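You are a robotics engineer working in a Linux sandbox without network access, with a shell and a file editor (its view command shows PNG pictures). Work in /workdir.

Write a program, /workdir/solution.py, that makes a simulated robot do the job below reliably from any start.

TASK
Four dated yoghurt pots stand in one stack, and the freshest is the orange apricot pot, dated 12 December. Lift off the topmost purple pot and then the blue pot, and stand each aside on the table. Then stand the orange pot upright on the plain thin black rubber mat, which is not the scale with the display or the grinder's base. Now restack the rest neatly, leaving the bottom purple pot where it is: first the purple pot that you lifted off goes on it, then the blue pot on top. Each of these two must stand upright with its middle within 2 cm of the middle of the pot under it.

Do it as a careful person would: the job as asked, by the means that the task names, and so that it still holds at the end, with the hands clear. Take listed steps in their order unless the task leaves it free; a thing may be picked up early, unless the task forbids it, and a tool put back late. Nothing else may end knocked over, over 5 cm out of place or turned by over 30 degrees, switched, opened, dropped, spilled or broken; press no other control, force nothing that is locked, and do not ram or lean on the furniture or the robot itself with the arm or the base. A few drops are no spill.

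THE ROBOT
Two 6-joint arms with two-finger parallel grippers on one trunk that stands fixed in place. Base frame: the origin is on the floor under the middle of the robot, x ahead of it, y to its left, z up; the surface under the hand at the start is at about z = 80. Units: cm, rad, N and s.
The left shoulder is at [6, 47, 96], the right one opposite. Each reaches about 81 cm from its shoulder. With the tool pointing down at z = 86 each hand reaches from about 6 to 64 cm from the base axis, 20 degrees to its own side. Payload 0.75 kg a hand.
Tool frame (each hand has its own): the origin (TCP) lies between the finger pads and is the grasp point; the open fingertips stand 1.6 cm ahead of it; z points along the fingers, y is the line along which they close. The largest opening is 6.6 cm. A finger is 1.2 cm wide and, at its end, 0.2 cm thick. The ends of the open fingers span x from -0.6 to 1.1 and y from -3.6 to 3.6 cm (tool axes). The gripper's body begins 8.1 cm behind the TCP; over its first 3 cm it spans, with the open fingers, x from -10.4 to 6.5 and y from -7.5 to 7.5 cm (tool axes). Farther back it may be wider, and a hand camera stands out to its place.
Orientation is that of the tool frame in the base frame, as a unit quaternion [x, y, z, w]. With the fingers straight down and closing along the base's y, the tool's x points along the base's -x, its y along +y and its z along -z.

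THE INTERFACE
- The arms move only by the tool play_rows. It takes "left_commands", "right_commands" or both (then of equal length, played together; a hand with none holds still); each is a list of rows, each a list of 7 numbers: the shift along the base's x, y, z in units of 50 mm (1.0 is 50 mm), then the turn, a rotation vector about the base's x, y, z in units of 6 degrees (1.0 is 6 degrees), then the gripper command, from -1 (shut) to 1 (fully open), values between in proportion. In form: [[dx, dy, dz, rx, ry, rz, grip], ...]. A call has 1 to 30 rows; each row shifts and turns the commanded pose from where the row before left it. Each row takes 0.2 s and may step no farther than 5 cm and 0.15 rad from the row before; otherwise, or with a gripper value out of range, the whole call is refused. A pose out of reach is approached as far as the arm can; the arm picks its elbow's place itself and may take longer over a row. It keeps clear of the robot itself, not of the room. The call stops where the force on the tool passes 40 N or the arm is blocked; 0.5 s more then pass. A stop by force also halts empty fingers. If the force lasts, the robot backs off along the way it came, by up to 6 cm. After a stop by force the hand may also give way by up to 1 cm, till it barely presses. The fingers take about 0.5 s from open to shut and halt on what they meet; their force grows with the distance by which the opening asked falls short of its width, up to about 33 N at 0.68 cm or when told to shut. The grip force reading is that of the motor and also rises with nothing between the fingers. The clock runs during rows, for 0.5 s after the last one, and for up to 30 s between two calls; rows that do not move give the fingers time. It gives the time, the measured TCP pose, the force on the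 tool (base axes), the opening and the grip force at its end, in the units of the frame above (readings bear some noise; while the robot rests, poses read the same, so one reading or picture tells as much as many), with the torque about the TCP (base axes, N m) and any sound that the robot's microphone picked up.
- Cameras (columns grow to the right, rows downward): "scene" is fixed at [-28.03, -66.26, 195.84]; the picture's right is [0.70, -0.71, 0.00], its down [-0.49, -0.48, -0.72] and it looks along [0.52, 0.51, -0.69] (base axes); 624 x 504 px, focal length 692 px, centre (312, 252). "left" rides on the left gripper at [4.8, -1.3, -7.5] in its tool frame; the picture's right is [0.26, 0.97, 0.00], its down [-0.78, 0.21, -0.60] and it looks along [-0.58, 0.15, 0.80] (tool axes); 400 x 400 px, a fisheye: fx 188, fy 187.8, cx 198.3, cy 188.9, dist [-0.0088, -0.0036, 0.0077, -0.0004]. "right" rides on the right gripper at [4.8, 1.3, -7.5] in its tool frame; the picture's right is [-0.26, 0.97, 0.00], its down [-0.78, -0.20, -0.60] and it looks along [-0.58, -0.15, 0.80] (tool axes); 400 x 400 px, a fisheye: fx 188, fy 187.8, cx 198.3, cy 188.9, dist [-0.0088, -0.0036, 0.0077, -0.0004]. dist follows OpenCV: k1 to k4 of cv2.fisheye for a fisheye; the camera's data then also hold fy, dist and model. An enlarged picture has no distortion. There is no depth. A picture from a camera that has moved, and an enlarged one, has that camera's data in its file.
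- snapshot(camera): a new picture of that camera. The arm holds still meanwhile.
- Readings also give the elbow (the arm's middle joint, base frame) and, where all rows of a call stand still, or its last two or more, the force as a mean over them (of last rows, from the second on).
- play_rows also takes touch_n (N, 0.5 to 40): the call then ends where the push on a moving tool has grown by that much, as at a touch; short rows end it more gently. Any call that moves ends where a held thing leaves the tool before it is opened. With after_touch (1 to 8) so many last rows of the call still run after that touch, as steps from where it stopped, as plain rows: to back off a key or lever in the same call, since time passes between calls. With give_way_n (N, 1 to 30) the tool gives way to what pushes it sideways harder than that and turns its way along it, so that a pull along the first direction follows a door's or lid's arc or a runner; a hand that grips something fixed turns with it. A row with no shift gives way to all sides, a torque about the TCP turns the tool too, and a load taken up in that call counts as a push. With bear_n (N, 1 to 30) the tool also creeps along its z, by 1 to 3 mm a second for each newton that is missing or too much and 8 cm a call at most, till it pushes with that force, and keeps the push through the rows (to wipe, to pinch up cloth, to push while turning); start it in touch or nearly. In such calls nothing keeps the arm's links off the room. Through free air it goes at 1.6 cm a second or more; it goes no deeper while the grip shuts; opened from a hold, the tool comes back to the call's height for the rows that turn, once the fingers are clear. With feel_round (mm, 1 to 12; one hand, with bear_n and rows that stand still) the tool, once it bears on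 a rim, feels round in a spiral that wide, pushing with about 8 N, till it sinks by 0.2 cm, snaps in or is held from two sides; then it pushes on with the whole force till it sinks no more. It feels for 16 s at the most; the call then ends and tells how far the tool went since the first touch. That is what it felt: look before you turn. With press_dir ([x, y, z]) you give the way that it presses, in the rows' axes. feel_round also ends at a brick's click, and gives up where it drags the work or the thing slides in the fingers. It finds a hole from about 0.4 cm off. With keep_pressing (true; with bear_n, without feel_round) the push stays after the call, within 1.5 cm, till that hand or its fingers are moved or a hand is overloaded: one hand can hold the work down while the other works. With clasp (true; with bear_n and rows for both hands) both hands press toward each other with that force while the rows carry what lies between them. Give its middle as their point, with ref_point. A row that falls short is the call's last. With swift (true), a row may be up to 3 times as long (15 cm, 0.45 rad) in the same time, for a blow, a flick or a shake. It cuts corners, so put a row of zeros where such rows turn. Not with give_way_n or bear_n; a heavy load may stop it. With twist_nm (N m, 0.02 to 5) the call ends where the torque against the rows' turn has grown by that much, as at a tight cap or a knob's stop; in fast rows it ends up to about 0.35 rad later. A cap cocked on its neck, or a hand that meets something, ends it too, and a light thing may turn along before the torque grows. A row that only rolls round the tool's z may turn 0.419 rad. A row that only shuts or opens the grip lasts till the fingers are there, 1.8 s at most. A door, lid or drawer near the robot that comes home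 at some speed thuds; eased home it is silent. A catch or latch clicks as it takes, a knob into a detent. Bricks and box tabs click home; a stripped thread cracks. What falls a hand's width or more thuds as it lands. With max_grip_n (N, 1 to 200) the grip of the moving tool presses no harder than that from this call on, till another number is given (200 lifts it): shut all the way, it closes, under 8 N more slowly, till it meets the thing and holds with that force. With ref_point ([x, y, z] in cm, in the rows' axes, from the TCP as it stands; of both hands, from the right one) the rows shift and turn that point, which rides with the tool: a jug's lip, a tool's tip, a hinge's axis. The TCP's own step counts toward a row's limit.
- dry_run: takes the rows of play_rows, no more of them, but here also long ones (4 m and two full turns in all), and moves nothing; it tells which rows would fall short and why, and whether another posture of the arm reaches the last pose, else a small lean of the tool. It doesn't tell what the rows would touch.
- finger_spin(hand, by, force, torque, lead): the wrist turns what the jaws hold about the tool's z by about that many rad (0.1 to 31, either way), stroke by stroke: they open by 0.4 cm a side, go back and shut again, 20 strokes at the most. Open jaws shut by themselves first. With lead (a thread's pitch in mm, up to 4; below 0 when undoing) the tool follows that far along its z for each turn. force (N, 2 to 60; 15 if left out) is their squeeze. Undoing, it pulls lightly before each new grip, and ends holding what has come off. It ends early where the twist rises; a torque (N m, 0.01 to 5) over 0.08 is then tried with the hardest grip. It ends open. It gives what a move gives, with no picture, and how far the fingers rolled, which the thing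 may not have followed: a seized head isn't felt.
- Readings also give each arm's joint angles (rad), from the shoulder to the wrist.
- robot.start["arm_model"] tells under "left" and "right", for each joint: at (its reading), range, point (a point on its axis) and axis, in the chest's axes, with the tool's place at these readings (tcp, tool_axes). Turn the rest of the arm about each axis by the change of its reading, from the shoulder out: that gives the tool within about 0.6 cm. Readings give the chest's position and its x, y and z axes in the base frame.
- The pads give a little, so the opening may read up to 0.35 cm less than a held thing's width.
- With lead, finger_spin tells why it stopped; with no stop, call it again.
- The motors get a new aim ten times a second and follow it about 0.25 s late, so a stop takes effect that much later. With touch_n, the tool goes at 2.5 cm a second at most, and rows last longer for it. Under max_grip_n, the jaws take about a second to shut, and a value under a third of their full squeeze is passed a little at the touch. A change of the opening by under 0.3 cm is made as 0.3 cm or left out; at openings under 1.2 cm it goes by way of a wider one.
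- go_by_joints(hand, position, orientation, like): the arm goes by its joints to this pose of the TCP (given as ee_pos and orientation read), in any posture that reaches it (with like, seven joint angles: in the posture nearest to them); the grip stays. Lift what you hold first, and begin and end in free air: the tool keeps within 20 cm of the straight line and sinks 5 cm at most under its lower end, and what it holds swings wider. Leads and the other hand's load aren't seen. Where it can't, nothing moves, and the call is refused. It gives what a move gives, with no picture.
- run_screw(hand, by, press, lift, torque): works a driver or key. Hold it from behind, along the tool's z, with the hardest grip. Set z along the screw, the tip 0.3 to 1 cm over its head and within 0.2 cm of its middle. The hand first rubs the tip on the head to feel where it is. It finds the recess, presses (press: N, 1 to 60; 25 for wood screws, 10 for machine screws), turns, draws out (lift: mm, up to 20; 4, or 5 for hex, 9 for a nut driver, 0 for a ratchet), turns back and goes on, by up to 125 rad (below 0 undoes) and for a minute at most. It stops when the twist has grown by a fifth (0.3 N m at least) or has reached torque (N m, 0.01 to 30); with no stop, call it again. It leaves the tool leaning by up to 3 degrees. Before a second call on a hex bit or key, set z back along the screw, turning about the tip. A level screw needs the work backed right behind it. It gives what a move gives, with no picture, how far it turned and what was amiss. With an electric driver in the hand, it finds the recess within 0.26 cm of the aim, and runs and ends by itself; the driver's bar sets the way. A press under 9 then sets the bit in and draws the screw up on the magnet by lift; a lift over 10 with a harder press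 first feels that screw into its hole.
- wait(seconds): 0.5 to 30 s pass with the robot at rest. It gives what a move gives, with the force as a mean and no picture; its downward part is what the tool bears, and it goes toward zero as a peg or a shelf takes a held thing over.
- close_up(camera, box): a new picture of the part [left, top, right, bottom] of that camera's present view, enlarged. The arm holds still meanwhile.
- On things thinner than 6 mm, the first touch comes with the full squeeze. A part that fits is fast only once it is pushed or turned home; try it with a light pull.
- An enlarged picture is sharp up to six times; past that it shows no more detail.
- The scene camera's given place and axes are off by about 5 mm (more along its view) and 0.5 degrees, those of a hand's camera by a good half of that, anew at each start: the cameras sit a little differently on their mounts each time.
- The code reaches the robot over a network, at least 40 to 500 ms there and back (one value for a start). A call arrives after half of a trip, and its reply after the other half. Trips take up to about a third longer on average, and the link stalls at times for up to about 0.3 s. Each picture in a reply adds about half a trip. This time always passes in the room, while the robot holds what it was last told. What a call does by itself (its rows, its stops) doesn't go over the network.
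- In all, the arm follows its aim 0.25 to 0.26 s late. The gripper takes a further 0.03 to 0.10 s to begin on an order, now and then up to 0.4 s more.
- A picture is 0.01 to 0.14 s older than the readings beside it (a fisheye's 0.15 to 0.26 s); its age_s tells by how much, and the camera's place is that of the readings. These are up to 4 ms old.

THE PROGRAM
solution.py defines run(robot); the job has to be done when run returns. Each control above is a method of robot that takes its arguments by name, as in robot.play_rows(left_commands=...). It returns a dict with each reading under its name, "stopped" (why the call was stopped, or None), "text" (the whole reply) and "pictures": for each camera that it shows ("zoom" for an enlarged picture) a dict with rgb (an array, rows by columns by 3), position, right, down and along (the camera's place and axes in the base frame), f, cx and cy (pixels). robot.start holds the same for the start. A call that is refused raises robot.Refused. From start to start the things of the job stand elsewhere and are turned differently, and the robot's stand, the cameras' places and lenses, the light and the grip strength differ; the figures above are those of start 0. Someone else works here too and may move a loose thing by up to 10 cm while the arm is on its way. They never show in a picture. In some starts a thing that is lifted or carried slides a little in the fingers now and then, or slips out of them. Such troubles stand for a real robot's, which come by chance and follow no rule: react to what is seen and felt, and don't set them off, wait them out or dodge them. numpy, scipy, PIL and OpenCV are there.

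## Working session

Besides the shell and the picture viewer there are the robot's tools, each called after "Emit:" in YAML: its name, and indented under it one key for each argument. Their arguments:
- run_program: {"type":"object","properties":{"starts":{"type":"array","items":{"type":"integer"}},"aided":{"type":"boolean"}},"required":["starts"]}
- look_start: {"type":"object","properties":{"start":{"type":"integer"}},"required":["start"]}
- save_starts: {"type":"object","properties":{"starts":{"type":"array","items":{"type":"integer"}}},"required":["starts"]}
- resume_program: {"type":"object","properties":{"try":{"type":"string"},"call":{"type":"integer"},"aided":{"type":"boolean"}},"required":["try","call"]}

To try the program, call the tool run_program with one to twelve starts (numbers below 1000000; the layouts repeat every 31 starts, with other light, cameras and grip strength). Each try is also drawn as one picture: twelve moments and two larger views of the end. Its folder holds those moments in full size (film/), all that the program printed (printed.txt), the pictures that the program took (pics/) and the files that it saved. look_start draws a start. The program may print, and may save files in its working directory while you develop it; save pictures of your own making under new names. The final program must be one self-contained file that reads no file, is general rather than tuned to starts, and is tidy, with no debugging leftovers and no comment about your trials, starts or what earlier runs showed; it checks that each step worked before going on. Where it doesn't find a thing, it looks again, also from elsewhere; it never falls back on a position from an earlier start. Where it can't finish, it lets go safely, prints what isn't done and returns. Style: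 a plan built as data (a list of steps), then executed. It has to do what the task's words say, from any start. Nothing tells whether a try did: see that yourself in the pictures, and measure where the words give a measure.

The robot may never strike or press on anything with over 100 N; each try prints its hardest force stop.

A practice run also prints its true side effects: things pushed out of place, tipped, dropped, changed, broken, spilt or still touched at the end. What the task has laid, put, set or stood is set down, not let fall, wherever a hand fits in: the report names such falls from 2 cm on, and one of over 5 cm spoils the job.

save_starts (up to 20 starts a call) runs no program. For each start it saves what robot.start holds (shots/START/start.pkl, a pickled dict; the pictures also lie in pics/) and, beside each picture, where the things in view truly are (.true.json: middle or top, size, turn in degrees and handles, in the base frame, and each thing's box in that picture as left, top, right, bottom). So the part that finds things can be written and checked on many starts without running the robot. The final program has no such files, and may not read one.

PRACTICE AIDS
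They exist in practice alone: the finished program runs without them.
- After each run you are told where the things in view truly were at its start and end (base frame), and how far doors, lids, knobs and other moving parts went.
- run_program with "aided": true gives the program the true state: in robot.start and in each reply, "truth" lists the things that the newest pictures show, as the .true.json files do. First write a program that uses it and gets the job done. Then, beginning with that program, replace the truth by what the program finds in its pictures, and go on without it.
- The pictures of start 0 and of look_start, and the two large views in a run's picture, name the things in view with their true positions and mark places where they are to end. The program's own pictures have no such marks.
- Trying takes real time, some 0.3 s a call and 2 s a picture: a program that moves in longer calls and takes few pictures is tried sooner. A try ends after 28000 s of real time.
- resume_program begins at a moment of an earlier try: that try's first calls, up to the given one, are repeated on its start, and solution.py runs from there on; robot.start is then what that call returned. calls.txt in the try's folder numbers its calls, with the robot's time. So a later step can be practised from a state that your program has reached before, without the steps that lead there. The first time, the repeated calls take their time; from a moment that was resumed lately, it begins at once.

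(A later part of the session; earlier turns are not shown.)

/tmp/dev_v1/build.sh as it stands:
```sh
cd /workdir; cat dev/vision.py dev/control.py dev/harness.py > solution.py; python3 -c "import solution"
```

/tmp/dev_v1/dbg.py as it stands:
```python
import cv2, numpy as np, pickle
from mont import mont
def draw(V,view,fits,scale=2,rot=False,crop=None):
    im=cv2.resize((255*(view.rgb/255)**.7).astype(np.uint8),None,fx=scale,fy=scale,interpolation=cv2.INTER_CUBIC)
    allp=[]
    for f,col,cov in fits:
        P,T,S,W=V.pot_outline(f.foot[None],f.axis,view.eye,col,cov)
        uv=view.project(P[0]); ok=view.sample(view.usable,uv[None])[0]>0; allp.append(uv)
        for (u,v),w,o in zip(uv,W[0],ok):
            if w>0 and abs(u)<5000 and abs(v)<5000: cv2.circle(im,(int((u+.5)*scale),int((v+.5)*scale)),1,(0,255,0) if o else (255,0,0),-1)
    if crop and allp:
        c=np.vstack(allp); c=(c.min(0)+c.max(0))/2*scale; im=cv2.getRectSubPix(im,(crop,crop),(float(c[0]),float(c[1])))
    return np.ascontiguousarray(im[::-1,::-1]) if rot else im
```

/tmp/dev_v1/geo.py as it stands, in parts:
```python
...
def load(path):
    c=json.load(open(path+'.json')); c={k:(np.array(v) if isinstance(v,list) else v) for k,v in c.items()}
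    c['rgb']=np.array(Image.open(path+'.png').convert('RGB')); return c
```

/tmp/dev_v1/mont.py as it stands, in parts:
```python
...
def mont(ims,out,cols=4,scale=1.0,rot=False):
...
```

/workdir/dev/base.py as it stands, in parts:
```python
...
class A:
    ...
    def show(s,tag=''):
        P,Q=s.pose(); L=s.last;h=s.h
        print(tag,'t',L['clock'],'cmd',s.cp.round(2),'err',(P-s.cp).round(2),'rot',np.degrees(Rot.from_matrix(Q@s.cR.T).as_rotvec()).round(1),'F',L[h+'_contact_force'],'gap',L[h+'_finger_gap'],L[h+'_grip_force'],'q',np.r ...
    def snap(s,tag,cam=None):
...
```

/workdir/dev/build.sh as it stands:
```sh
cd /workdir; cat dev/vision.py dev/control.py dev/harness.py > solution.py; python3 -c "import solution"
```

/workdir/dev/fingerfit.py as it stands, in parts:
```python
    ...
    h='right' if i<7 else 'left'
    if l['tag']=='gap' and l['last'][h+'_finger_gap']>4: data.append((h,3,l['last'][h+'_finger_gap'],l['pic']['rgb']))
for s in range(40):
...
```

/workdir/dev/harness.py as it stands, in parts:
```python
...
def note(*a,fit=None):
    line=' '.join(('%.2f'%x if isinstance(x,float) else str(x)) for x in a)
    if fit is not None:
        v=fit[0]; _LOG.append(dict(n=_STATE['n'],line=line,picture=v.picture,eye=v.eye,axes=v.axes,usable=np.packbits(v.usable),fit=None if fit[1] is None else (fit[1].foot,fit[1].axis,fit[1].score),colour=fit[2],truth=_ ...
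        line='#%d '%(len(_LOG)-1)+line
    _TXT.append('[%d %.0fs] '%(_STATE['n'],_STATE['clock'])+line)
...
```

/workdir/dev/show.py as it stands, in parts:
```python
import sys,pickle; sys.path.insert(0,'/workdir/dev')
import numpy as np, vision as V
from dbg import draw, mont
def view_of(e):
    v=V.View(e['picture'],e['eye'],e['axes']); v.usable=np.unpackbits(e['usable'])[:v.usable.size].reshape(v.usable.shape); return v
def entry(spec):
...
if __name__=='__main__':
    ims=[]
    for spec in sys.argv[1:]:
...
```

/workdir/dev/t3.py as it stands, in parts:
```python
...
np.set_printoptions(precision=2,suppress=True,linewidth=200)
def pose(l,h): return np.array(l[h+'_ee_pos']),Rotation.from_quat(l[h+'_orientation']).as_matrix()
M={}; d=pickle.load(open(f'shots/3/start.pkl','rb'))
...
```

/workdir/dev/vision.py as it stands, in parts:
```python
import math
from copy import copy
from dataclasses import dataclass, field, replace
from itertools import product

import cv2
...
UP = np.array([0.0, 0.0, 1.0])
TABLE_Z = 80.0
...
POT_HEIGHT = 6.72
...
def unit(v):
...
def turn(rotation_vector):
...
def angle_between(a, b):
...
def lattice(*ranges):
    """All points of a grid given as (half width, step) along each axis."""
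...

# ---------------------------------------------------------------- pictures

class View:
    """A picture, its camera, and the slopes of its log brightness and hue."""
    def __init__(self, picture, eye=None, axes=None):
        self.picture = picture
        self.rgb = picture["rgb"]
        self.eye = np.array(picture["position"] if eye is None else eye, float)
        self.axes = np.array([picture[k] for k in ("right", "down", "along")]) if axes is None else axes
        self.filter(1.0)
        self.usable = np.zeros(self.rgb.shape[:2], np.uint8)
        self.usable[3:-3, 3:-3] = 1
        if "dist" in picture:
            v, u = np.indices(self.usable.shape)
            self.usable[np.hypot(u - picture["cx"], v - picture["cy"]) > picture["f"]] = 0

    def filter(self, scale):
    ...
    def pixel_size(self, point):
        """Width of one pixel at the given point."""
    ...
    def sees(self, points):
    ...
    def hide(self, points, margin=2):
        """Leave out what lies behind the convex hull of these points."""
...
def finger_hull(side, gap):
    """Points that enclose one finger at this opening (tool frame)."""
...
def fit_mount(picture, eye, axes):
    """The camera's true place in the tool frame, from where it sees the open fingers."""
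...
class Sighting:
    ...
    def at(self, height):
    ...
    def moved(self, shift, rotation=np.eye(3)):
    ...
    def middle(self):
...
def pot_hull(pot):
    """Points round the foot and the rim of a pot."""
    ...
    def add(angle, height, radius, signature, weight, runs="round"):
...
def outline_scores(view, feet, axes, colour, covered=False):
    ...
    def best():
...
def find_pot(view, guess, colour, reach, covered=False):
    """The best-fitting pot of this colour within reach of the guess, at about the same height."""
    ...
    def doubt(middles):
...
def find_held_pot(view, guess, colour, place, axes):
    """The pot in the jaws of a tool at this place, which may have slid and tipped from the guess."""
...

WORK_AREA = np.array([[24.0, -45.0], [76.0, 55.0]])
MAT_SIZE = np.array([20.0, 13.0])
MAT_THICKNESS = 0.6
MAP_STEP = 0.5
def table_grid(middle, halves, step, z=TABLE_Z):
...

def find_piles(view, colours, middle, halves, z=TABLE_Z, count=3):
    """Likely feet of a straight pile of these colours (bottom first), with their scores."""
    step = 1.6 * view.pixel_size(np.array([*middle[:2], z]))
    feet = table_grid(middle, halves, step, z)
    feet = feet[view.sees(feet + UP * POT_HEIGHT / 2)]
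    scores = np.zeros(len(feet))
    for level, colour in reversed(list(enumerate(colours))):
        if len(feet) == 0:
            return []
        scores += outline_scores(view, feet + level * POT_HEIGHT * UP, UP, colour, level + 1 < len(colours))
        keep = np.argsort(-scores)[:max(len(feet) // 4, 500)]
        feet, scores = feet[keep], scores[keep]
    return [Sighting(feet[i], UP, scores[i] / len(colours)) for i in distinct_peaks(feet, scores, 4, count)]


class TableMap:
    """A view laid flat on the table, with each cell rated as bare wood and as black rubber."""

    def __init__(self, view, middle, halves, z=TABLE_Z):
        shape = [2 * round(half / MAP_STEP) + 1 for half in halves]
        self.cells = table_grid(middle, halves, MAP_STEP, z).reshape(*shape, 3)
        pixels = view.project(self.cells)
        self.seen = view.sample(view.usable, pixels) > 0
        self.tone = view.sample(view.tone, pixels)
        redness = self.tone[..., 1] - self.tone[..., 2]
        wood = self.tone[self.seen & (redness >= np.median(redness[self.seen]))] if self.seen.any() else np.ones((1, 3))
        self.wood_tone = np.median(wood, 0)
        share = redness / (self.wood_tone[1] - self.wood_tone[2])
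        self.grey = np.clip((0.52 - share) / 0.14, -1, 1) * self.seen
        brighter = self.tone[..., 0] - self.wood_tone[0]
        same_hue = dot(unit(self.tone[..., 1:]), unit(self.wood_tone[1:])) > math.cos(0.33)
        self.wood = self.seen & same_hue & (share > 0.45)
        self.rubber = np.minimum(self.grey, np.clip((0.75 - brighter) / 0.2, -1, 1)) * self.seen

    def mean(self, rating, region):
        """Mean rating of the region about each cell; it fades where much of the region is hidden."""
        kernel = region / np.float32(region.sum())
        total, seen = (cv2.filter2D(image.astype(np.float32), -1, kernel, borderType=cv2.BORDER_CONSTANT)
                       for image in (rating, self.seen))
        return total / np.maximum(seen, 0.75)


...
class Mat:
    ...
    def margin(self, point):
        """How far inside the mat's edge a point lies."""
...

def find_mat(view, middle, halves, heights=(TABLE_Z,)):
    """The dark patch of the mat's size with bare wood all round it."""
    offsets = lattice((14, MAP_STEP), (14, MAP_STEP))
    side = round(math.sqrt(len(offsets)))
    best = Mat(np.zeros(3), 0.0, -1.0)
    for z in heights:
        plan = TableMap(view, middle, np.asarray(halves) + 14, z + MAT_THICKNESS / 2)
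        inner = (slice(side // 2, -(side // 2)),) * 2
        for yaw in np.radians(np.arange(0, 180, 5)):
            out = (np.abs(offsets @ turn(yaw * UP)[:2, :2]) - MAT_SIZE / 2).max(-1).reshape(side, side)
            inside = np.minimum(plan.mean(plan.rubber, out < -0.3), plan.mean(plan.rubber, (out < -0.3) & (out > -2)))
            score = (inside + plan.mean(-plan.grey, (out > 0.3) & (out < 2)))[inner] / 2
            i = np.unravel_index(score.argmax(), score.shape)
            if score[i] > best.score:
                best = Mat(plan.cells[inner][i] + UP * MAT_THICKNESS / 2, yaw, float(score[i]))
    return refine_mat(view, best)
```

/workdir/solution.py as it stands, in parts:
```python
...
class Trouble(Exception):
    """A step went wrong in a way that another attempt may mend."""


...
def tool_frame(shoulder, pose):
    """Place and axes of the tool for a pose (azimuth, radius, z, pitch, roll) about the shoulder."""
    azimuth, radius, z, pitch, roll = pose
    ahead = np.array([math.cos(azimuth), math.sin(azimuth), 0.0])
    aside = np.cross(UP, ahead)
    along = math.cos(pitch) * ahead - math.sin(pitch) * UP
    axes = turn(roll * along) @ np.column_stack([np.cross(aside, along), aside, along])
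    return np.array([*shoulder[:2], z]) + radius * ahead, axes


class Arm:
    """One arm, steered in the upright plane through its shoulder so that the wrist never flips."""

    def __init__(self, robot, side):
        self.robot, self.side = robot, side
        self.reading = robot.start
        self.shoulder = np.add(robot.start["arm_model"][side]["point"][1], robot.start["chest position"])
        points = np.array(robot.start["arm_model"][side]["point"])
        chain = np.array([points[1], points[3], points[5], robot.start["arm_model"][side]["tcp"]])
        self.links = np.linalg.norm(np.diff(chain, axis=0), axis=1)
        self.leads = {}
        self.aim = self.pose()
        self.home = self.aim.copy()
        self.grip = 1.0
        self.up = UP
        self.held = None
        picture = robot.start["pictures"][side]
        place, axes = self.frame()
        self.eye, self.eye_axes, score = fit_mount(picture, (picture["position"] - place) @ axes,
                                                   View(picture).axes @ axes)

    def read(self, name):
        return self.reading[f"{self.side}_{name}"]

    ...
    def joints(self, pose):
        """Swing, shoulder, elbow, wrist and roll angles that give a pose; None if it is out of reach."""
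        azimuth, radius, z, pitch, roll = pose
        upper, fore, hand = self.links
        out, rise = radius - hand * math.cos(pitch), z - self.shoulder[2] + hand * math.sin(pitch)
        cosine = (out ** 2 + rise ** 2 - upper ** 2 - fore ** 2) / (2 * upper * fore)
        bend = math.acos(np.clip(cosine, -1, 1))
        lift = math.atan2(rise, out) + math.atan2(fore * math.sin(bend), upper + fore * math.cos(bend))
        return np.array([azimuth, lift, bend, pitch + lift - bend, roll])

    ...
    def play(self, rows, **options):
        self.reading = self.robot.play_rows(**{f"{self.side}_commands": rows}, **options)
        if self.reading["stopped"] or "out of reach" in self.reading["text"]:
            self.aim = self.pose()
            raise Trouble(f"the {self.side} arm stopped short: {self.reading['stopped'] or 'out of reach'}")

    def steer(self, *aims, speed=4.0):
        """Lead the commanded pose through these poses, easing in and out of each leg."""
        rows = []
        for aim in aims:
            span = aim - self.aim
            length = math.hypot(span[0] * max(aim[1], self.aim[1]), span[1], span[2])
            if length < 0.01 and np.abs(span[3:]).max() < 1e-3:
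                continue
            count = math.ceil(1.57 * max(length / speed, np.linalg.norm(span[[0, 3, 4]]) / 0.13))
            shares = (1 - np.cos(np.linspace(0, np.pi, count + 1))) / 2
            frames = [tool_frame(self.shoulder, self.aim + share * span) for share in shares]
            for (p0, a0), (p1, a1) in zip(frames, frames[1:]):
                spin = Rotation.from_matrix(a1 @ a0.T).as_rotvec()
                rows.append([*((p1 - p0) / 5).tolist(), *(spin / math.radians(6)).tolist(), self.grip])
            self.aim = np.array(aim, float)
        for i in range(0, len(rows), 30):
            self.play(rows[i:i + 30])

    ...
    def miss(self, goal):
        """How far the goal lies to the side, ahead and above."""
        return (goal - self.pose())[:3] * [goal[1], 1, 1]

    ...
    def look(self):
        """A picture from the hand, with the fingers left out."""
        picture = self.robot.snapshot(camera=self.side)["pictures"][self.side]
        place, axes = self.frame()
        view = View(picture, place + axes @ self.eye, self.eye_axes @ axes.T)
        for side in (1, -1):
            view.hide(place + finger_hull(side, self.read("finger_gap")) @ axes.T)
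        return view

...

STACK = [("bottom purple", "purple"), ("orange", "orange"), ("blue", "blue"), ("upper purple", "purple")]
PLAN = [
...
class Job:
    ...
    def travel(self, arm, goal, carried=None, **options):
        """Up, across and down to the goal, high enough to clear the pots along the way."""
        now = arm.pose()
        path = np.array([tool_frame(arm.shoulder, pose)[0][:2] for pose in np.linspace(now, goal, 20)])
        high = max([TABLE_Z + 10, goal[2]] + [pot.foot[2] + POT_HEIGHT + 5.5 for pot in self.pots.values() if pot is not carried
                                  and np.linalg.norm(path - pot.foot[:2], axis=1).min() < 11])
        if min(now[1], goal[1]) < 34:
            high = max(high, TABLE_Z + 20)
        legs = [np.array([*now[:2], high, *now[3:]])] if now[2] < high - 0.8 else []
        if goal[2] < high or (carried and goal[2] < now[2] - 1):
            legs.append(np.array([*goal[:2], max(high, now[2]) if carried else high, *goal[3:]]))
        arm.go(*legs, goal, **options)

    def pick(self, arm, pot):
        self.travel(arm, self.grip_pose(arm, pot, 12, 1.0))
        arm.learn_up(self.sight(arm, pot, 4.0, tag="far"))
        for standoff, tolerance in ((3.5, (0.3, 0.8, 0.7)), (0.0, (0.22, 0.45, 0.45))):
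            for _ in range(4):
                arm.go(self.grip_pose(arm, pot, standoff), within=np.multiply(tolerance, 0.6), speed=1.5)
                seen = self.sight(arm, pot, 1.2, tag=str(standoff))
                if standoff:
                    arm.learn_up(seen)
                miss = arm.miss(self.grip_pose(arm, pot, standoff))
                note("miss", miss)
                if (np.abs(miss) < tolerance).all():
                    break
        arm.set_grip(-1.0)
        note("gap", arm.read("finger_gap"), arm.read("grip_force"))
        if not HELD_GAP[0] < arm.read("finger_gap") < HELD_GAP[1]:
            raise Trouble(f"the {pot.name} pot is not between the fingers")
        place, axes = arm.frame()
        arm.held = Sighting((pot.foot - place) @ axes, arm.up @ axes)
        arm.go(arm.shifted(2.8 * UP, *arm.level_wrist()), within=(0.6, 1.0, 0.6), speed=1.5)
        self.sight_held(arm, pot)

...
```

```bash
cd /workdir && cat > dev/control.py <<'E'


# ---------------------------------------------------------------- arms

class Trouble(Exception):
    """A step went wrong in a way that another attempt may mend."""


class FellShort(Trouble):
    """The arm could not take a commanded pose."""


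# The lid is wider than the jaws, so a pot is taken from the side, just steeply enough for the
# hand camera to clear the table.
PITCH = math.radians(34)
PITCH_RANGE = np.radians([26, 80])
GRIP_HEIGHT = 3.3
GRIP_LEAD = 0.3
GRIP_FORCE = 12.0
PIVOT_FORCE = 6.0
HELD_GAP = (4.6, 6.45)
MIN_RADIUS = 34.0
DEAD_ANGLE = np.array([0.001, 0.002, 0.002, 0.006, 0.02])
MAX_LEAD = 0.06
STRAIGHT_WRIST = 0.025


def tool_frame(shoulder, pose):
    """Place and axes of the tool for a pose (azimuth, radius, z, pitch, roll) about the shoulder."""
    azimuth, radius, z, pitch, roll = pose
    ahead = np.array([math.cos(azimuth), math.sin(azimuth), 0.0])
    aside = np.cross(UP, ahead)
    along = math.cos(pitch) * ahead - math.sin(pitch) * UP
    axes = turn(roll * along) @ np.column_stack([np.cross(aside, along), aside, along])
    return np.array([*shoulder[:2], z]) + radius * ahead, axes


class Arm:
    """One arm, steered in the upright plane through its shoulder so that the wrist never flips."""

    def __init__(self, robot, side):
        self.robot, self.side, self.reading = robot, side, robot.start
        model = robot.start["arm_model"][side]
        chain = np.array([*model["point"][1::2], model["tcp"]])
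        self.shoulder = chain[0] + robot.start["chest position"]
        self.links = np.linalg.norm(np.diff(chain, axis=0), axis=1)
        self.skew = np.zeros(5)  # true pose less read pose, learnt from upright pots
        self.leads = {}  # command less reading for each joint, way of motion and load
        self.aim = self.pose()
        self.home = self.aim * [1, 1, 1, 1, 0]
        self.parked = True
        self.grip = 1.0
        self.held = None  # the pot in the jaws, in the tool frame
        self.table_z = TABLE_Z  # the table's height as this arm measures it
        self.mount_score = -1.0
        self.calibrate(robot.start["pictures"][side])

    # -- where it is

    def read(self, name):
        return self.reading[f"{self.side}_{name}"]

    def read_frame(self):
        return np.array(self.read("ee_pos")), Rotation.from_quat(self.read("orientation")).as_matrix()

    def polar(self, point):
        dx, dy = point[:2] - self.shoulder[:2]
        return np.array([math.atan2(dy, dx), math.hypot(dx, dy), point[2]])

    @property
    def ahead(self):
        return unit((self.read("ee_pos") - self.shoulder) * [1, 1, 0])

    def frame(self):
        place, axes = self.read_frame()
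        return place, turn(self.skew[3] * np.cross(UP, self.ahead)) @ axes @ turn(self.skew[4] * UP)

    def pose(self):
        place, axes = self.frame()
        pitch = math.atan2(-axes[2, 2], axes[:, 2] @ self.ahead)
        level = tool_frame(self.shoulder, [*self.polar(place), pitch, 0])[1]
        roll = math.atan2(-axes[:, 1] @ level[:, 0], axes[:, 1] @ level[:, 1])
        return np.array([*self.polar(place), pitch, roll])

    def joints(self, pose):
        """Swing, shoulder, elbow, wrist and roll angles that give a pose."""
        azimuth, radius, z, pitch, roll = pose
        upper, fore, hand = self.links
        out, rise = radius - hand * math.cos(pitch), z - self.shoulder[2] + hand * math.sin(pitch)
        bend = math.acos(np.clip((out ** 2 + rise ** 2 - upper ** 2 - fore ** 2) / (2 * upper * fore), -1, 1))
        lift = math.atan2(rise, out) + math.atan2(fore * math.sin(bend), upper + fore * math.cos(bend))
        return np.array([azimuth, lift, bend, pitch + lift - bend, roll])

    def pose_of(self, joints):
        azimuth, lift, bend, wrist, roll = joints
        slopes = np.array([lift, lift - bend, lift - bend - wrist])
        return np.array([azimuth, self.links @ np.cos(slopes), self.shoulder[2] + self.links @ np.sin(slopes),
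                         -slopes[2], roll])

    def miss(self, goal):
        """How far the goal lies to the side, ahead and above."""
        return np.abs((goal - self.pose())[:3] * [goal[1], 1, 1])

    # -- moving

    def play(self, rows, **options):
        try:
            self.reading = self.robot.play_rows(**{f"{self.side}_commands": rows}, **options)
        except self.robot.Refused as refusal:
            self.aim = self.pose() - self.skew
            raise Trouble(f"a move of the {self.side} arm was refused: {refusal}") from None
        self.parked = False
        if self.reading["stopped"] or "out of reach" in self.reading["text"]:
            self.aim, self.leads = self.pose() - self.skew, {}
            if self.reading["stopped"]:
                raise Trouble(f"the {self.side} arm was stopped: {self.reading['stopped']}")
            raise FellShort(f"a pose is out of the {self.side} arm's reach")
        if self.held and not self.grips():
            raise Trouble(f"the pot has left the {self.side} hand")

    def steer(self, *aims, speed=4.0):
        """Lead the commanded pose through these poses, easing in and out of each leg."""
        poses = [self.aim]
        for aim in aims:
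            start = poses[-1]
            span = aim - start
            length = math.hypot(span[0] * max(aim[1], start[1]), span[1], span[2])
            angle = math.hypot(abs(span[0]) + abs(span[4]), span[3])
            count = math.ceil(1.58 * max(length / speed, angle / 0.12, 0.1))
            poses += [start + span * (1 - math.cos(math.pi * (i + 1) / count)) / 2 for i in range(count)]
        for pose in poses[1:-1]:
            wrist = self.joints(pose)[3]
            if abs(wrist) < STRAIGHT_WRIST:  # a row that ends on the wrist's singularity would flip it
                pose[3] += math.copysign(STRAIGHT_WRIST, wrist) - wrist
        frames = [tool_frame(self.shoulder, pose) for pose in poses]
        rows = [[*((p1 - p0) / 5).tolist(), *(Rotation.from_matrix(a1 @ a0.T).as_rotvec(degrees=True) / 6).tolist(),
                 self.grip] for (p0, a0), (p1, a1) in zip(frames, frames[1:])]
        self.aim = poses[-1]
        for i in range(0, len(rows), 30):
            self.play(rows[i:i + 30])

    def nudge(self, out=0.0, up=0.0, pitch=0.0):
        self.steer(self.aim + [0, out, up, pitch, 0], speed=1.0)

    def glide(self, goal, speed=4.0):
        """One pass to the goal, each joint's command leading it by what its friction needs."""
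        loaded = self.held is not None
        start, end = self.joints(self.pose() - self.skew), self.joints(goal - self.skew)
        old = self.joints(self.aim) - start
        ways = np.sign(end - start) * (np.abs(end - start) > DEAD_ANGLE)
        lead = np.array([self.leads.get((joint, way, loaded), self.leads.get((joint, way, False), old[joint]))
                         for joint, way in enumerate(ways)])
        aims = [start + 0.2 * old + 0.8 * lead] if np.abs(end - start)[1:4].max() > 0.04 else []
        self.steer(*map(self.pose_of, aims + [end + lead]), speed=speed)
        now = self.joints(self.pose() - self.skew)
        stuck = np.abs(now - start) < 0.25 * np.abs(end - start)
        lead = np.clip(self.joints(self.aim) - now + stuck * ways * 0.0015, -MAX_LEAD, MAX_LEAD)
        self.leads.update({(joint, way, loaded): lead[joint] for joint, way in enumerate(ways) if way})
        note("  glide", self.side, "to", goal, "lead", 100*lead[:4], "err", (self.pose() - goal) * [goal[1], 1, 1, 57, 57])

    def go(self, goal, within=(1.2, 1.5, 1.2), speed=4.0):
        """Move to the goal and correct until the readings are there."""
        for _ in range(6):
            with suppress(FellShort):
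                self.glide(goal, speed)
                if (self.miss(goal) <= within).all():
                    return
        if self.miss(goal).max() > 2.5:
            raise Trouble(f"the {self.side} arm does not reach its goal")

    def settle_at_home(self):
        """Put the commanded pose exactly back into the arm's plane."""
        place, axes = tool_frame(self.shoulder, self.home)
        with suppress(self.robot.Refused):
            self.reading = self.robot.go_by_joints(
                hand=self.side, position=place.tolist(), orientation=Rotation.from_matrix(axes).as_quat().tolist(),
                like=list(self.robot.start[f"{self.side}_joint angles"]))
            self.aim = self.home.copy()
        self.parked = True

    def set_grip(self, grip, force=GRIP_FORCE):
        self.grip = grip
        self.play([[0.0] * 6 + [grip]] * 3, max_grip_n=force)

    def grips(self):
        return self.grip < 0 and HELD_GAP[0] < self.read("finger_gap") < HELD_GAP[1]

    # -- looking

    def calibrate(self, picture):
        place, axes = self.read_frame()
        eye, eye_axes, score = fit_mount(picture, (picture["position"] - place) @ axes, View(picture).axes @ axes)
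        if score > self.mount_score:
            self.eye, self.eye_axes, self.mount_score = eye, eye_axes, score

    def look(self):
        """A picture from the hand, with the fingers left out."""
        picture = self.robot.snapshot(camera=self.side)["pictures"][self.side]
        if self.mount_score < 0.6 and self.grip == 1:
            self.calibrate(picture)
        place, axes = self.frame()
        view = View(picture, place + axes @ self.eye, self.eye_axes @ axes.T)
        for side in (1, -1):
            view.hide(place + finger_hull(side, self.read("finger_gap")) @ axes.T)
        return view

    def to_tool(self, pot):
        place, axes = self.frame()
        return pot.moved(-place @ axes, axes.T)

    def learn_skew(self, pot):
        """Correct pitch and roll by the seeming lean of a standing pot; return that pot, corrected too."""
        local = self.to_tool(pot)
        hinges = np.array([np.cross(UP, self.ahead), self.frame()[1][:, 2]])[:, :2]
        self.skew[3:] += np.linalg.solve(hinges @ hinges.T + 0.5 * np.eye(2), hinges @ np.cross(pot.axis, UP)[:2])
        return local.moved(*self.frame())

    # -- handling a pot

    def carried(self):
        return self.held.moved(*self.frame())

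    def hang(self):
        """How far the hand and its load reach below the TCP."""
        return self.frame()[0][2] - pot_hull(self.carried())[:, 2].min() if self.held else 1.6

    def facing(self, point, back=0.0, above=0.0, pitch=PITCH):
        """The pose that stands this far short of a point and above it."""
        azimuth, radius, z = self.polar(point)
        return np.array([azimuth, max(radius - back, MIN_RADIUS), z + above, pitch, 0.0])

    def grip_pose(self, pot, back=0.0, above=0.0, pitch=PITCH):
        return self.facing(pot.at(GRIP_HEIGHT), back + GRIP_LEAD, above, pitch)

    def hover_pose(self, spot, back=0.0, above=0.0):
        """The pose that holds the pot over a spot, as upright as the wrist can make it."""
        pitch = (math.atan2(-self.held.axis[2], -self.held.axis[0]) + 4.5) % (2 * math.pi) - 4.5
        pitch = float(np.clip(pitch, *PITCH_RANGE))
        hanging = self.held.moved(0, tool_frame(self.shoulder, self.facing(spot, pitch=pitch))[1])
        return self.facing(spot - [*hanging.foot[:2], pot_hull(hanging)[:, 2].min()], back, above, pitch)

    def touch_down(self, spot, doubt):
        """Lower the pot in small steps until it stops sinking; the spot's height may be off by doubt."""
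        floor = self.hover_pose(spot)
        self.go(floor + [0, 0, doubt + 0.6, 0, 0], within=(0.25, 0.35, 0.6), speed=1.0)
        self.glide(np.array([*floor[:2], min(self.pose()[2] - 0.4, floor[2] + doubt), *floor[3:]]), speed=1.0)
        heights = [self.pose()[2] - floor[2]]
        while heights[-1] > -doubt - 1.2 and len(heights) < 25:
            self.nudge(up=-0.3)
            heights.append(self.pose()[2] - floor[2])
            note("down", heights[-1], "F", np.array(self.read("contact_force")))
            steps = 2 if heights[-1] < 0.5 or heights[0] - heights[-1] > 0.3 else 4
            if len(heights) > steps and heights[-1 - steps] - heights[-1] < 0.1 * steps:
                return
        raise Trouble("the pot met nothing to stand on")


# ---------------------------------------------------------------- the job

@dataclass(frozen=True)
class Step:
    pot: str
    onto: str
    lasts: bool = False  # whether it must still hold at the end


STACK = [("bottom purple", "purple"), ("orange", "orange"), ("blue", "blue"), ("upper purple", "purple")]
PLAN = [
    Step("upper purple", onto="table"),
    Step("blue", onto="table"),
    Step("orange", onto="mat", lasts=True),
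    Step("upper purple", onto="bottom purple", lasts=True),
    Step("blue", onto="upper purple", lasts=True),
]

ATTEMPTS = 14
SURE_POT, SURE_PILE, SURE_MAT = 0.36, 0.3, 0.6
WIDE = 13.0  # a thing may have been moved since it was last seen
UPRIGHT = math.radians(7)
MAX_OFFSET = 1.3
MAT_MARGIN = 3.2
CLEARANCE = 3.0
FIRST_LOOK = dict(back=11.0, above=12.0, pitch=math.radians(48))
# Stops on the way to a grip: distance short of it, and the miss allowed to the side, ahead and above.
APPROACH = [(7.0, (0.9, 1.2, 1.0)), (4.0, (0.5, 0.9, 0.8)), (2.0, (0.28, 0.7, 0.6)), (0.0, (0.25, 0.45, 0.45))]
# Poses for looking over the table: azimuth toward the other arm, radius, z, pitch.
VANTAGES = [(0.85, 32, 116, 1.0), (0.35, 32, 116, 1.0), (0.6, 44, 114, 1.15), (1.15, 42, 114, 1.1)]


@dataclass(eq=False)
class Pot:
    name: str
    colour: str
    place: Sighting = None
    support: str = "table"  # or "mat", another pot's name, or the side of the hand that holds it
    lost: bool = False


class Job:
    def __init__(self, robot):
        self.robot = robot
        self.arms = {side: Arm(robot, side) for side in ("left", "right")}
        self.pots = {name: Pot(name, colour) for name, colour in STACK}
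        self.mat = None
        self.done = set()
        for arm in self.arms.values():
            arm.settle_at_home()

    # -- what stands where

    def on(self, support):
        return next((pot for pot in self.pots.values() if pot.support == support), None)

    def pile(self, pot):
        """The pots in one pile with this one, bottom first."""
        while pot.support in self.pots:
            pot = self.pots[pot.support]
        pile = [pot]
        while self.on(pile[-1].name):
            pile.append(self.on(pile[-1].name))
        return pile

    def obstacles(self):
        return [pot for pot in self.pots.values() if pot.place and pot.support not in self.arms]

    def is_done(self, step):
        pot = self.pots[step.pot]
        return step in self.done and (not step.lasts or (pot.support == step.onto and not pot.lost))

    # -- getting about

    def travel(self, arm, goal):
        """Up, across and down to the goal, high enough to clear the pots along the way."""
        now = arm.pose()
        path = np.array([tool_frame(arm.shoulder, pose - [0, back, 0, 0, 0])[0][:2]
                         for pose in np.linspace(now, goal, 20) for back in (0, 8)])
        tops = [pot_hull(pot.place)[:, 2].max() for pot in self.obstacles()
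                if np.linalg.norm(path - pot.place.middle[:2], axis=1).min() < 12]
        lowest = TABLE_Z + (15 if min(now[1], goal[1]) < MIN_RADIUS - 1 else 5)
        high = max([lowest] + tops) + CLEARANCE + arm.hang()
        if arm.miss(goal)[:2].max() > 2:
            if now[2] < high - 0.8:
                arm.go(np.array([*now[:2], high, *now[3:]]))
            if goal[2] < high - 0.8:
                arm.go(np.array([*goal[:2], high, *goal[3:]]))
        arm.go(goal)

    def park(self, arm):
        if not arm.parked:
            self.travel(arm, arm.home + arm.skew)
            arm.settle_at_home()

    def use(self, arm):
        for other in self.arms.values():
            if other is not arm:
                self.park(other)
        return arm

    def arm_for(self, *points):
        """The arm with the easiest reach to all these points; the other one is parked."""
        return self.use(min(self.arms.values(), key=lambda arm: max(
            abs(arm.polar(point)[1] - 52) for point in points) - 6 * (not arm.parked)))

    # -- finding things

    def views(self):
        """Pictures of the table, first from the scene camera and then from the hands."""
        for arm in self.arms.values():
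            self.park(arm)
        yield View(self.robot.snapshot(camera="scene")["pictures"]["scene"])
        for vantages in (VANTAGES[:2], VANTAGES[2:]):
            for arm in self.arms.values():
                for azimuth, *rest in vantages:
                    self.travel(self.use(arm), np.array([-np.sign(arm.shoulder[1]) * azimuth, *rest, 0.0]))
                    yield arm.look()

    def search(self, what, find, sure):
        for view in self.views():
            found = find(view)
            note("search", what, found, fit=(view, None, None))
            if found and found.score >= sure:
                return found
        raise Trouble(f"the {what} is nowhere to be seen")

    def find_stack(self):
        colours = [colour for _, colour in STACK]
        foot = self.search("stack", lambda view: find_pile(view, colours), SURE_PILE).foot
        support = "table"
        for level, pot in enumerate(self.pots.values()):
            pot.place, pot.support, support = Sighting(foot + level * POT_HEIGHT * UP, UP), support, pot.name

    def find_lost(self, pot):
        raise Trouble("no search yet")

    def sight(self, arm, pot, reach, view=None):
        """Measure a standing pot's place with the hand camera; its pile is taken to move with it."""
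        view = view or arm.look()
        seen = find_pot(view, pot.place, pot.colour, reach, covered=self.on(pot.name) is not None)
        note("sight", reach, pot.name, "d", seen.middle - pot.place.middle, "at", seen.foot, "lean", np.degrees(seen.axis[:2]), seen.score, fit=(view, seen, pot.colour))
        if seen.score < SURE_POT or seen.lean > 2.5 * UPRIGHT:
            pot.lost = True
            raise Trouble(f"the {pot.name} pot does not stand where it was")
        shift = arm.learn_skew(seen).middle - pot.place.middle
        pile = self.pile(pot)
        for member in pile:
            member.place = member.place.moved(shift)
        arm.table_z = pile[0].place.foot[2] - MAT_THICKNESS * (pile[0].support == "mat")
        return seen

    def locate(self, arm, pot):
        """Look down on a pot from where no shift of it can put it in the hand's way."""
        for _ in range(3):
            self.travel(arm, arm.grip_pose(pot.place, **FIRST_LOOK))
            view, before = arm.look(), pot.place.middle
            seen = self.sight(arm, pot, WIDE, view)
            if np.linalg.norm(pot.place.middle - before) < 5:
                break
        view.hide(pot_hull(seen), 3)
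        return view

    def sight_held(self, arm):
        """Measure how the pot sits in the jaws now; return the view with that pot left out."""
        pot, view = self.on(arm.side), arm.look()
        seen = find_held_pot(view, arm.carried(), pot.colour, *arm.frame())
        note("held", seen.middle - arm.carried().middle, "lean", np.degrees(seen.axis[:2]), seen.score, "gap", arm.read("finger_gap"), fit=(view, seen, pot.colour))
        if seen.score >= 0.8 * SURE_POT:
            arm.held = arm.to_tool(seen)
        view.hide(pot_hull(arm.carried()), 3)
        return view

    def sight_mat(self, arm, view):
        mat = find_mat(view, self.mat.middle, (WIDE, WIDE), arm.table_z + np.array([-1.2, 0.0, 1.2]))
        note("mat", mat.middle, mat.score, "was", self.mat.middle, fit=(view, None, None))
        self.mat = mat if mat.score >= SURE_MAT else None
        if self.mat is None:
            raise Trouble("the mat does not lie where it was")

    # -- picking and placing

    def pick(self, arm, pot):
        self.locate(arm, pot)
        for back, allowed in APPROACH:
            for _ in range(5):
                arm.go(arm.grip_pose(pot.place, back, 0.07 * back), np.multiply(allowed, 0.6), speed=min(1 + back / 3, 3))
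                self.sight(arm, pot, 1.6 + 0.3 * back)
                miss = arm.miss(arm.grip_pose(pot.place, back, 0.07 * back))
                note("miss", back, miss)
                if (miss < allowed).all():
                    break
            if (miss > np.multiply(allowed, 2)).any():
                raise Trouble(f"the hand does not line up with the {pot.name} pot")
        self.lift(arm, pot)

    def lift(self, arm, pot):
        arm.set_grip(-1.0)
        note("gap", arm.read("finger_gap"), arm.read("grip_force"))
        if not arm.grips():
            raise Trouble(f"the {pot.name} pot is not between the fingers")
        arm.held, pot.support = arm.to_tool(pot.place), arm.side
        arm.go(arm.pose() + [0, 0, CLEARANCE + 0.4, 0, 0], within=(0.8, 1.0, 0.8), speed=1.5)
        self.sight_held(arm)

    def release(self, arm, support):
        pot = self.on(arm.side)
        pot.place, pot.support = Sighting(arm.carried().foot, UP), support
        arm.nudge(up=0.5)
        arm.held = None
        arm.set_grip(1.0)
        arm.glide(arm.pose() + [0, -3.5, 0.3, 0, 0], speed=1.2)
        arm.go(arm.grip_pose(pot.place, back=9.0, above=1.0), speed=2.5)

    def set_down(self, arm, spot, support):
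        """Stand the pot on something flat, rocking it upright on its foot's edge if it has tipped."""
        self.travel(arm, arm.hover_pose(spot, above=3.5))
        self.sight_held(arm)
        arm.touch_down(spot, doubt=1.2)
        self.sight_held(arm)
        if 1.3 * UPRIGHT < arm.carried().lean < math.pi / 3:
            arm.set_grip(-1.0, PIVOT_FORCE)
            for _ in range(10):
                tip = arm.carried().axis @ arm.ahead
                if abs(tip) < 0.8 * UPRIGHT:
                    break
                arm.nudge(out=-np.clip(3 * tip, -0.7, 0.7), up=-0.1, pitch=0.25 * (PITCH - arm.pose()[3]))
                note("pivot", arm.pose(), "F", np.array(arm.read("contact_force")))
                self.sight_held(arm)
        self.release(arm, support)

    def likely_spots(self, arm):
        """Places on the table within easy reach that leave the hand room beside the other things, best first."""
        base = self.pots[STACK[0][0]].place.foot
        spots = table_grid(base + [6, 0, 0], (12, 40), 1.5, arm.table_z)
        where = np.array([arm.polar(spot) for spot in spots])
        cost = np.linalg.norm(spots - base, axis=1) + 3 * np.abs(where[:, 1] - 51)
        for pot in self.obstacles():
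            azimuth, radius, _ = arm.polar(pot.place.middle)
            aside = np.abs(where[:, 0] - azimuth) * np.minimum(where[:, 1], radius)
            cost += 30 * np.maximum(13 - aside, 0) * (np.abs(where[:, 1] - radius) < 24)
        if self.mat:
            cost += 30 * np.maximum([self.mat.margin(spot) + 8 for spot in spots], 0)
        order = np.argsort(cost)
        return spots[order[cost[order] < cost.min() + 35]]

    def put_on_table(self, arm):
        spots, rated = self.likely_spots(arm), []
        disc = (np.linalg.norm(lattice((6, MAP_STEP), (6, MAP_STEP)), axis=1) <= 6).reshape(25, 25)
        while len(spots) and len(rated) < 3 and max(rated, default=[0])[0] < 0.95:
            self.travel(arm, arm.hover_pose(spots[0], back=11.0, above=11.0))
            view = self.sight_held(arm)
            plan = TableMap(view, spots[0], (16, 16), arm.table_z)
            near = np.linalg.norm(spots - spots[0], axis=1) < 9
            cells = np.round((spots[near] - plan.cells[0, 0])[:, :2] / MAP_STEP).astype(int)
            bare = np.minimum(plan.mean(plan.wood, disc)[tuple(cells.T)], 0.95)
            rated.append((bare.max(), tuple(spots[near][bare.argmax()])))
            note("spot", spots[0], "bare", bare[0], rated[-1][0], np.array(rated[-1][1]), fit=(view, None, None))
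            spots = spots[~near]
        self.set_down(arm, np.array(max(rated)[1]), "table")

    def put_on_mat(self, arm):
        for _ in range(3):
            before = self.mat.middle
            self.travel(arm, arm.hover_pose(before, back=14.0, above=12.0))
            self.sight_mat(arm, self.sight_held(arm))
            if np.linalg.norm(self.mat.middle - before) < 5:
                break
        lengthwise = turn(self.mat.yaw * UP)[:, 0]
        spots = [self.mat.middle + shift * lengthwise for shift in (0, -3, 3)]
        room = [min([15] + [np.linalg.norm((pot.place.foot - spot)[:2]) for pot in self.obstacles()]) for spot in spots]
        spot = spots[int(np.argmax(room))]
        self.set_down(arm, np.array([*spot[:2], (spot[2] + arm.table_z + MAT_THICKNESS) / 2]), "mat")

    def put_on_pot(self, arm, under):
        def check_hold():
            if arm.carried().lean > UPRIGHT:
                arm.go(arm.hover_pose(under.place.top, above=CLEARANCE + 1), speed=1.5)
                self.sight_held(arm)
            if arm.carried().lean > UPRIGHT:
                raise Trouble(f"the {self.on(arm.side).name} pot has tipped in the fingers")

        self.travel(arm, arm.hover_pose(under.place.top, back=6.0, above=5.0))
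        self.sight(arm, under, WIDE, self.sight_held(arm))
        for _ in range(3):
            arm.go(arm.hover_pose(under.place.top, above=CLEARANCE), within=(0.4, 0.5, 0.6), speed=1.5)
            self.sight(arm, under, 2.5, self.sight_held(arm))
            if np.linalg.norm((arm.carried().foot - under.place.top)[:2]) < 1.0:
                break
        check_hold()
        arm.touch_down(under.place.top, doubt=0.5)
        self.sight_held(arm)
        offset = arm.carried().foot - under.place.top
        note("offset", offset)
        if arm.carried().lean > UPRIGHT or np.linalg.norm(offset[:2]) > MAX_OFFSET or offset[2] > 1.0:
            raise Trouble(f"the {self.on(arm.side).name} pot does not sit squarely on the {under.name} pot")
        self.release(arm, under.name)

    def check(self, arm, step):
        """See from the hand that the pot stands upright where the step wants it."""
        pot = self.pots[step.pot]
        if step.onto == "mat":
            self.sight_mat(arm, self.locate(arm, pot))
            note("margin", self.mat.margin(pot.place.foot))
            if self.mat.margin(pot.place.foot) < MAT_MARGIN:
                raise Trouble(f"the {pot.name} pot is not well on the mat")
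            return
        view = arm.look()
        seen = self.sight(arm, pot, 3.5, view)
        if step.onto in self.pots:
            under = self.pots[step.onto]
            below = find_pot(view, Sighting(seen.foot - POT_HEIGHT * seen.axis, seen.axis), under.colour, 3.0, True)
            offset = np.linalg.norm(np.cross(seen.middle - below.middle, unit(seen.axis + below.axis)))
            note("below", offset, below.score, np.degrees(angle_between(seen.axis, below.axis)), fit=(view, below, under.colour))
            if below.score < SURE_POT or offset > MAX_OFFSET:
                raise Trouble(f"the {pot.name} pot does not stand squarely on the {under.name} pot")

    # -- the plan

    def carry_out(self, step):
        note("STEP", step)
        self.done.discard(step)
        pot, under = self.pots[step.pot], self.pots.get(step.onto)
        for needed in filter(None, (pot, under)):
            if self.on(needed.name) not in (None, pot):
                self.carry_out(Step(self.on(needed.name).name, onto="table"))
        goal = under.place.foot if under else self.mat.middle if step.onto == "mat" else self.likely_spots(self.arms["left"])[0]
        arm = self.arm_for(pot.place.foot, goal)
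        self.pick(arm, pot)
        if under:
            self.put_on_pot(arm, under)
        elif step.onto == "mat":
            self.put_on_mat(arm)
        else:
            self.put_on_table(arm)
        self.check(arm, step)
        self.done.add(step)

    def inspect(self, step):
        """Check again, at the end, that a step still holds."""
        note("INSPECT", step)
        self.done.discard(step)
        pot = self.pots[step.pot]
        arm = self.arm_for(pot.place.foot)
        if step.onto in self.pots:
            if arm.miss(arm.grip_pose(pot.place, back=9.0))[:2].max() > 3:
                self.locate(arm, self.pile(pot)[-1])
            self.travel(arm, arm.grip_pose(pot.place, back=9.0, above=1.0))
        self.check(arm, step)
        self.done.add(step)

    def free_hands(self):
        """After trouble: set down what is still held, let go, back away and park."""
        for arm in self.arms.values():
            pot = self.on(arm.side)
            if pot and arm.grips():
                self.sight_held(arm)
                self.put_on_table(arm)
                self.sight(arm, pot, 3.5)
            elif pot:
                arm.held, pot.support, pot.lost = None, "table", True
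                pot.place = Sighting(np.array([*arm.frame()[0][:2], arm.table_z]), UP)
            if arm.grip < 1:
                arm.set_grip(1.0)
            near = [pot for pot in self.obstacles() if np.linalg.norm(pot.place.middle - arm.frame()[0]) < 6.5]
            if near and arm.pose()[3] < 1.0:
                arm.go(arm.pose() + [0, -8, 0.5, 0, 0], speed=1.5)
            self.park(arm)

    def update_world(self):
        if not all(pot.place for pot in self.pots.values()):
            self.find_stack()
        for pot in self.pots.values():
            if pot.lost:
                self.find_lost(pot)
        if self.mat is None:
            self.mat = self.search("mat", find_mat, SURE_MAT)

    def work_through(self, plan):
        for _ in range(ATTEMPTS):
            try:
                self.free_hands()
                self.update_world()
                while not all(map(self.is_done, plan)):
                    self.carry_out(next(step for step in plan if not self.is_done(step)))
                for step in reversed(plan):
                    if step.lasts:
                        self.inspect(step)
                return
            except Trouble as trouble:
                note("TROUBLE", trouble)
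                print("Trouble:", trouble)
                if "no search" in str(trouble):
                    for view in self.views():
                        note("lostview", fit=(view, None, None))
                    return

    def leave(self):
        for _ in range(3):
            with suppress(Trouble):
                return self.free_hands()


def run(robot):
    job = Job(robot)
    try:
        job.work_through(PLAN)
    finally:
        job.leave()
    for step in PLAN:
        if not job.is_done(step):
            print(f"Not done: the {step.pot} pot onto the {step.onto}")
E
python3 - <<'E'
s=open('/workdir/dev/vision.py').read()
s=s.replace("from copy import copy\n","from contextlib import suppress\nfrom copy import copy\n").replace("from dataclasses import dataclass, field, replace\nfrom itertools import product\n","from dataclasses import dataclass\n")
s=s.replace("WORK_AREA = np.array([[24.0, -45.0], [76.0, 55.0]])","WORK_MIDDLE, WORK_HALVES = np.array([50.0, 5.0, TABLE_Z]), np.array([26.0, 50.0])")
old=s[s.index("def find_piles("):s.index("class TableMap")]
new='''def find_pile(view, colours):
    """The foot of the straight pile of these colours (bottom first) that the view shows best."""
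    feet = table_grid(WORK_MIDDLE, WORK_HALVES, 1.6 * view.pixel_size(WORK_MIDDLE))
    feet = feet[view.sees(feet + UP * POT_HEIGHT / 2)]
    if len(feet) == 0:
        return None
    scores = np.zeros(len(feet))
    for level, colour in reversed(list(enumerate(colours))):
        scores += outline_scores(view, feet + level * POT_HEIGHT * UP, UP, colour, level + 1 < len(colours))
        keep = np.argsort(-scores)[:max(len(feet) // 4, 500)]
        feet, scores = feet[keep], scores[keep]
    return Sighting(feet[0], UP, scores[0] / len(colours))


'''
s=s.replace(old,new).replace("def find_mat(view, middle, halves, heights=(TABLE_Z,)):","def find_mat(view, middle=WORK_MIDDLE, halves=WORK_HALVES, heights=(TABLE_Z,)):")
open('/workdir/dev/vision.py','w').write(s)
E
cat > dev/t4.py <<'E'
import sys,time,json; sys.path.insert(0,'/workdir/dev')
from show import *; from vision import *
COLS=['purple','orange','blue','purple']
for s in range(40):
    d=pickle.load(open(f'shots/{s}/start.pkl','rb')); T=json.load(open(f'shots/{s}/pics/000_scene.true.json'))['things']
    pot=np.array([x for x in T if x['name']=='yoghurt pot'][0]['centre']); v=View(d['pictures']['scene'])
    P=find_pile(v,COLS); v.hide(np.vstack([pot_hull(P),pot_hull(P)+[0,0,20.2]]),4); Q=find_pile(v,COLS)
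    print('%.1f/%.2f/%.2f'%(np.linalg.norm((P.foot-pot)[:2]),P.score,Q.score),end=' ')
E
python3 dev/t4.py; python3 - <<'E'
import sys; sys.path.insert(0,'/workdir/dev')
from show import *; from vision import *
np.set_printoptions(precision=2,suppress=True); ims=[]
for spec in ('007_10:4','008_14:11','008_2:10','008_4:10'):
    e=entry(spec); v=view_of(e); p=e['picture']; A=np.array([p[k] for k in('right','down','along')])
    T=np.array([[0.26,0.97,0],[-0.78,0.21,-0.6],[-0.58,0.15,0.8]]); U,_,W=np.linalg.svd(A.T@T); axes=U@W; place=np.array(p['position'])-axes@[4.8,-1.3,-7.5]
    g=Sighting(np.array([2.57,0,2.09]),np.array([-.83,0,-.56])).moved(place,axes)
    f=find_held_pot(v,g,e['colour'],place,axes); print(spec,np.degrees(f.lean),f.score,f.moved(-place@axes,axes.T)); ims.append(draw(V,v,[(f,e['colour'],False)],1,True))
mont(ims,'/tmp/a.png',4)
E
sh dev/build.sh
```

```text
1.0/0.30/0.14 0.5/0.44/0.14 1.8/0.44/0.14 0.9/0.33/0.08 1.5/0.49/0.09 1.3/0.42/0.12 1.8/0.54/0.10 0.7/0.45/0.14 0.8/0.40/0.17 0.5/0.39/0.16 1.5/0.55/0.06 3.0/0.38/0.11 1.2/0.38/0.09 1.0/0.52/0.10 2.2/0.28/0.12 0.8/0.46/0.15 0.7/0.38/0.14 1.3/0.43/0.14 1.2/0.46/0.14 0.7/0.45/0.10 0.2/0.41/0.13 1.1/0.48/0.12 0.9/0.39/0.11 1.8/0.49/0.12 0.3/0.45/0.14 0.1/0.50/0.12 0.8/0.42/0.15 1.4/0.42/0.11 1.5/0.51/0.09 0.7/0.47/0.12 0.9/0.49/0.11 1.0/0.45/0.11 1.1/0.43/0.12 0.7/0.44/0.12 1.0/0.43/0.19 2.0/0.39/0.08 0.4/0.38/0.14 1.1/0.46/0.14 0.4/0.46/0.13 1.7/0.39/0.14 007_10:4 39.68052600755152 0.6224984286877718 Sighting(foot=array([ 5.14, -0.  , -1.56]), axis=array([-1.  , -0.  ,  0.08]), score=np.float64(0.6224984286877718))
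008_14:11 65.0139531213264 0.6121352099898186 Sighting(foot=array([ 3.11, -0.31, -3.47]), axis=array([-0.86, -0.03,  0.51]), score=np.float64(0.6121352099898186))
008_2:10 4.043828023910346 0.6238982213272465 Sighting(foot=array([ 2.46, -0.16,  1.93]), axis=array([-0.84,  0.02, -0.54]), score=np.float64(0.6238982213272465))
008_4:10 3.3119516039924672 0.5728580547503548 Sighting(foot=array([ 2.58, -0.06,  1.84]), axis=array([-0.84,  0.02, -0.54]), score=np.float64(0.5728580547503548))
```

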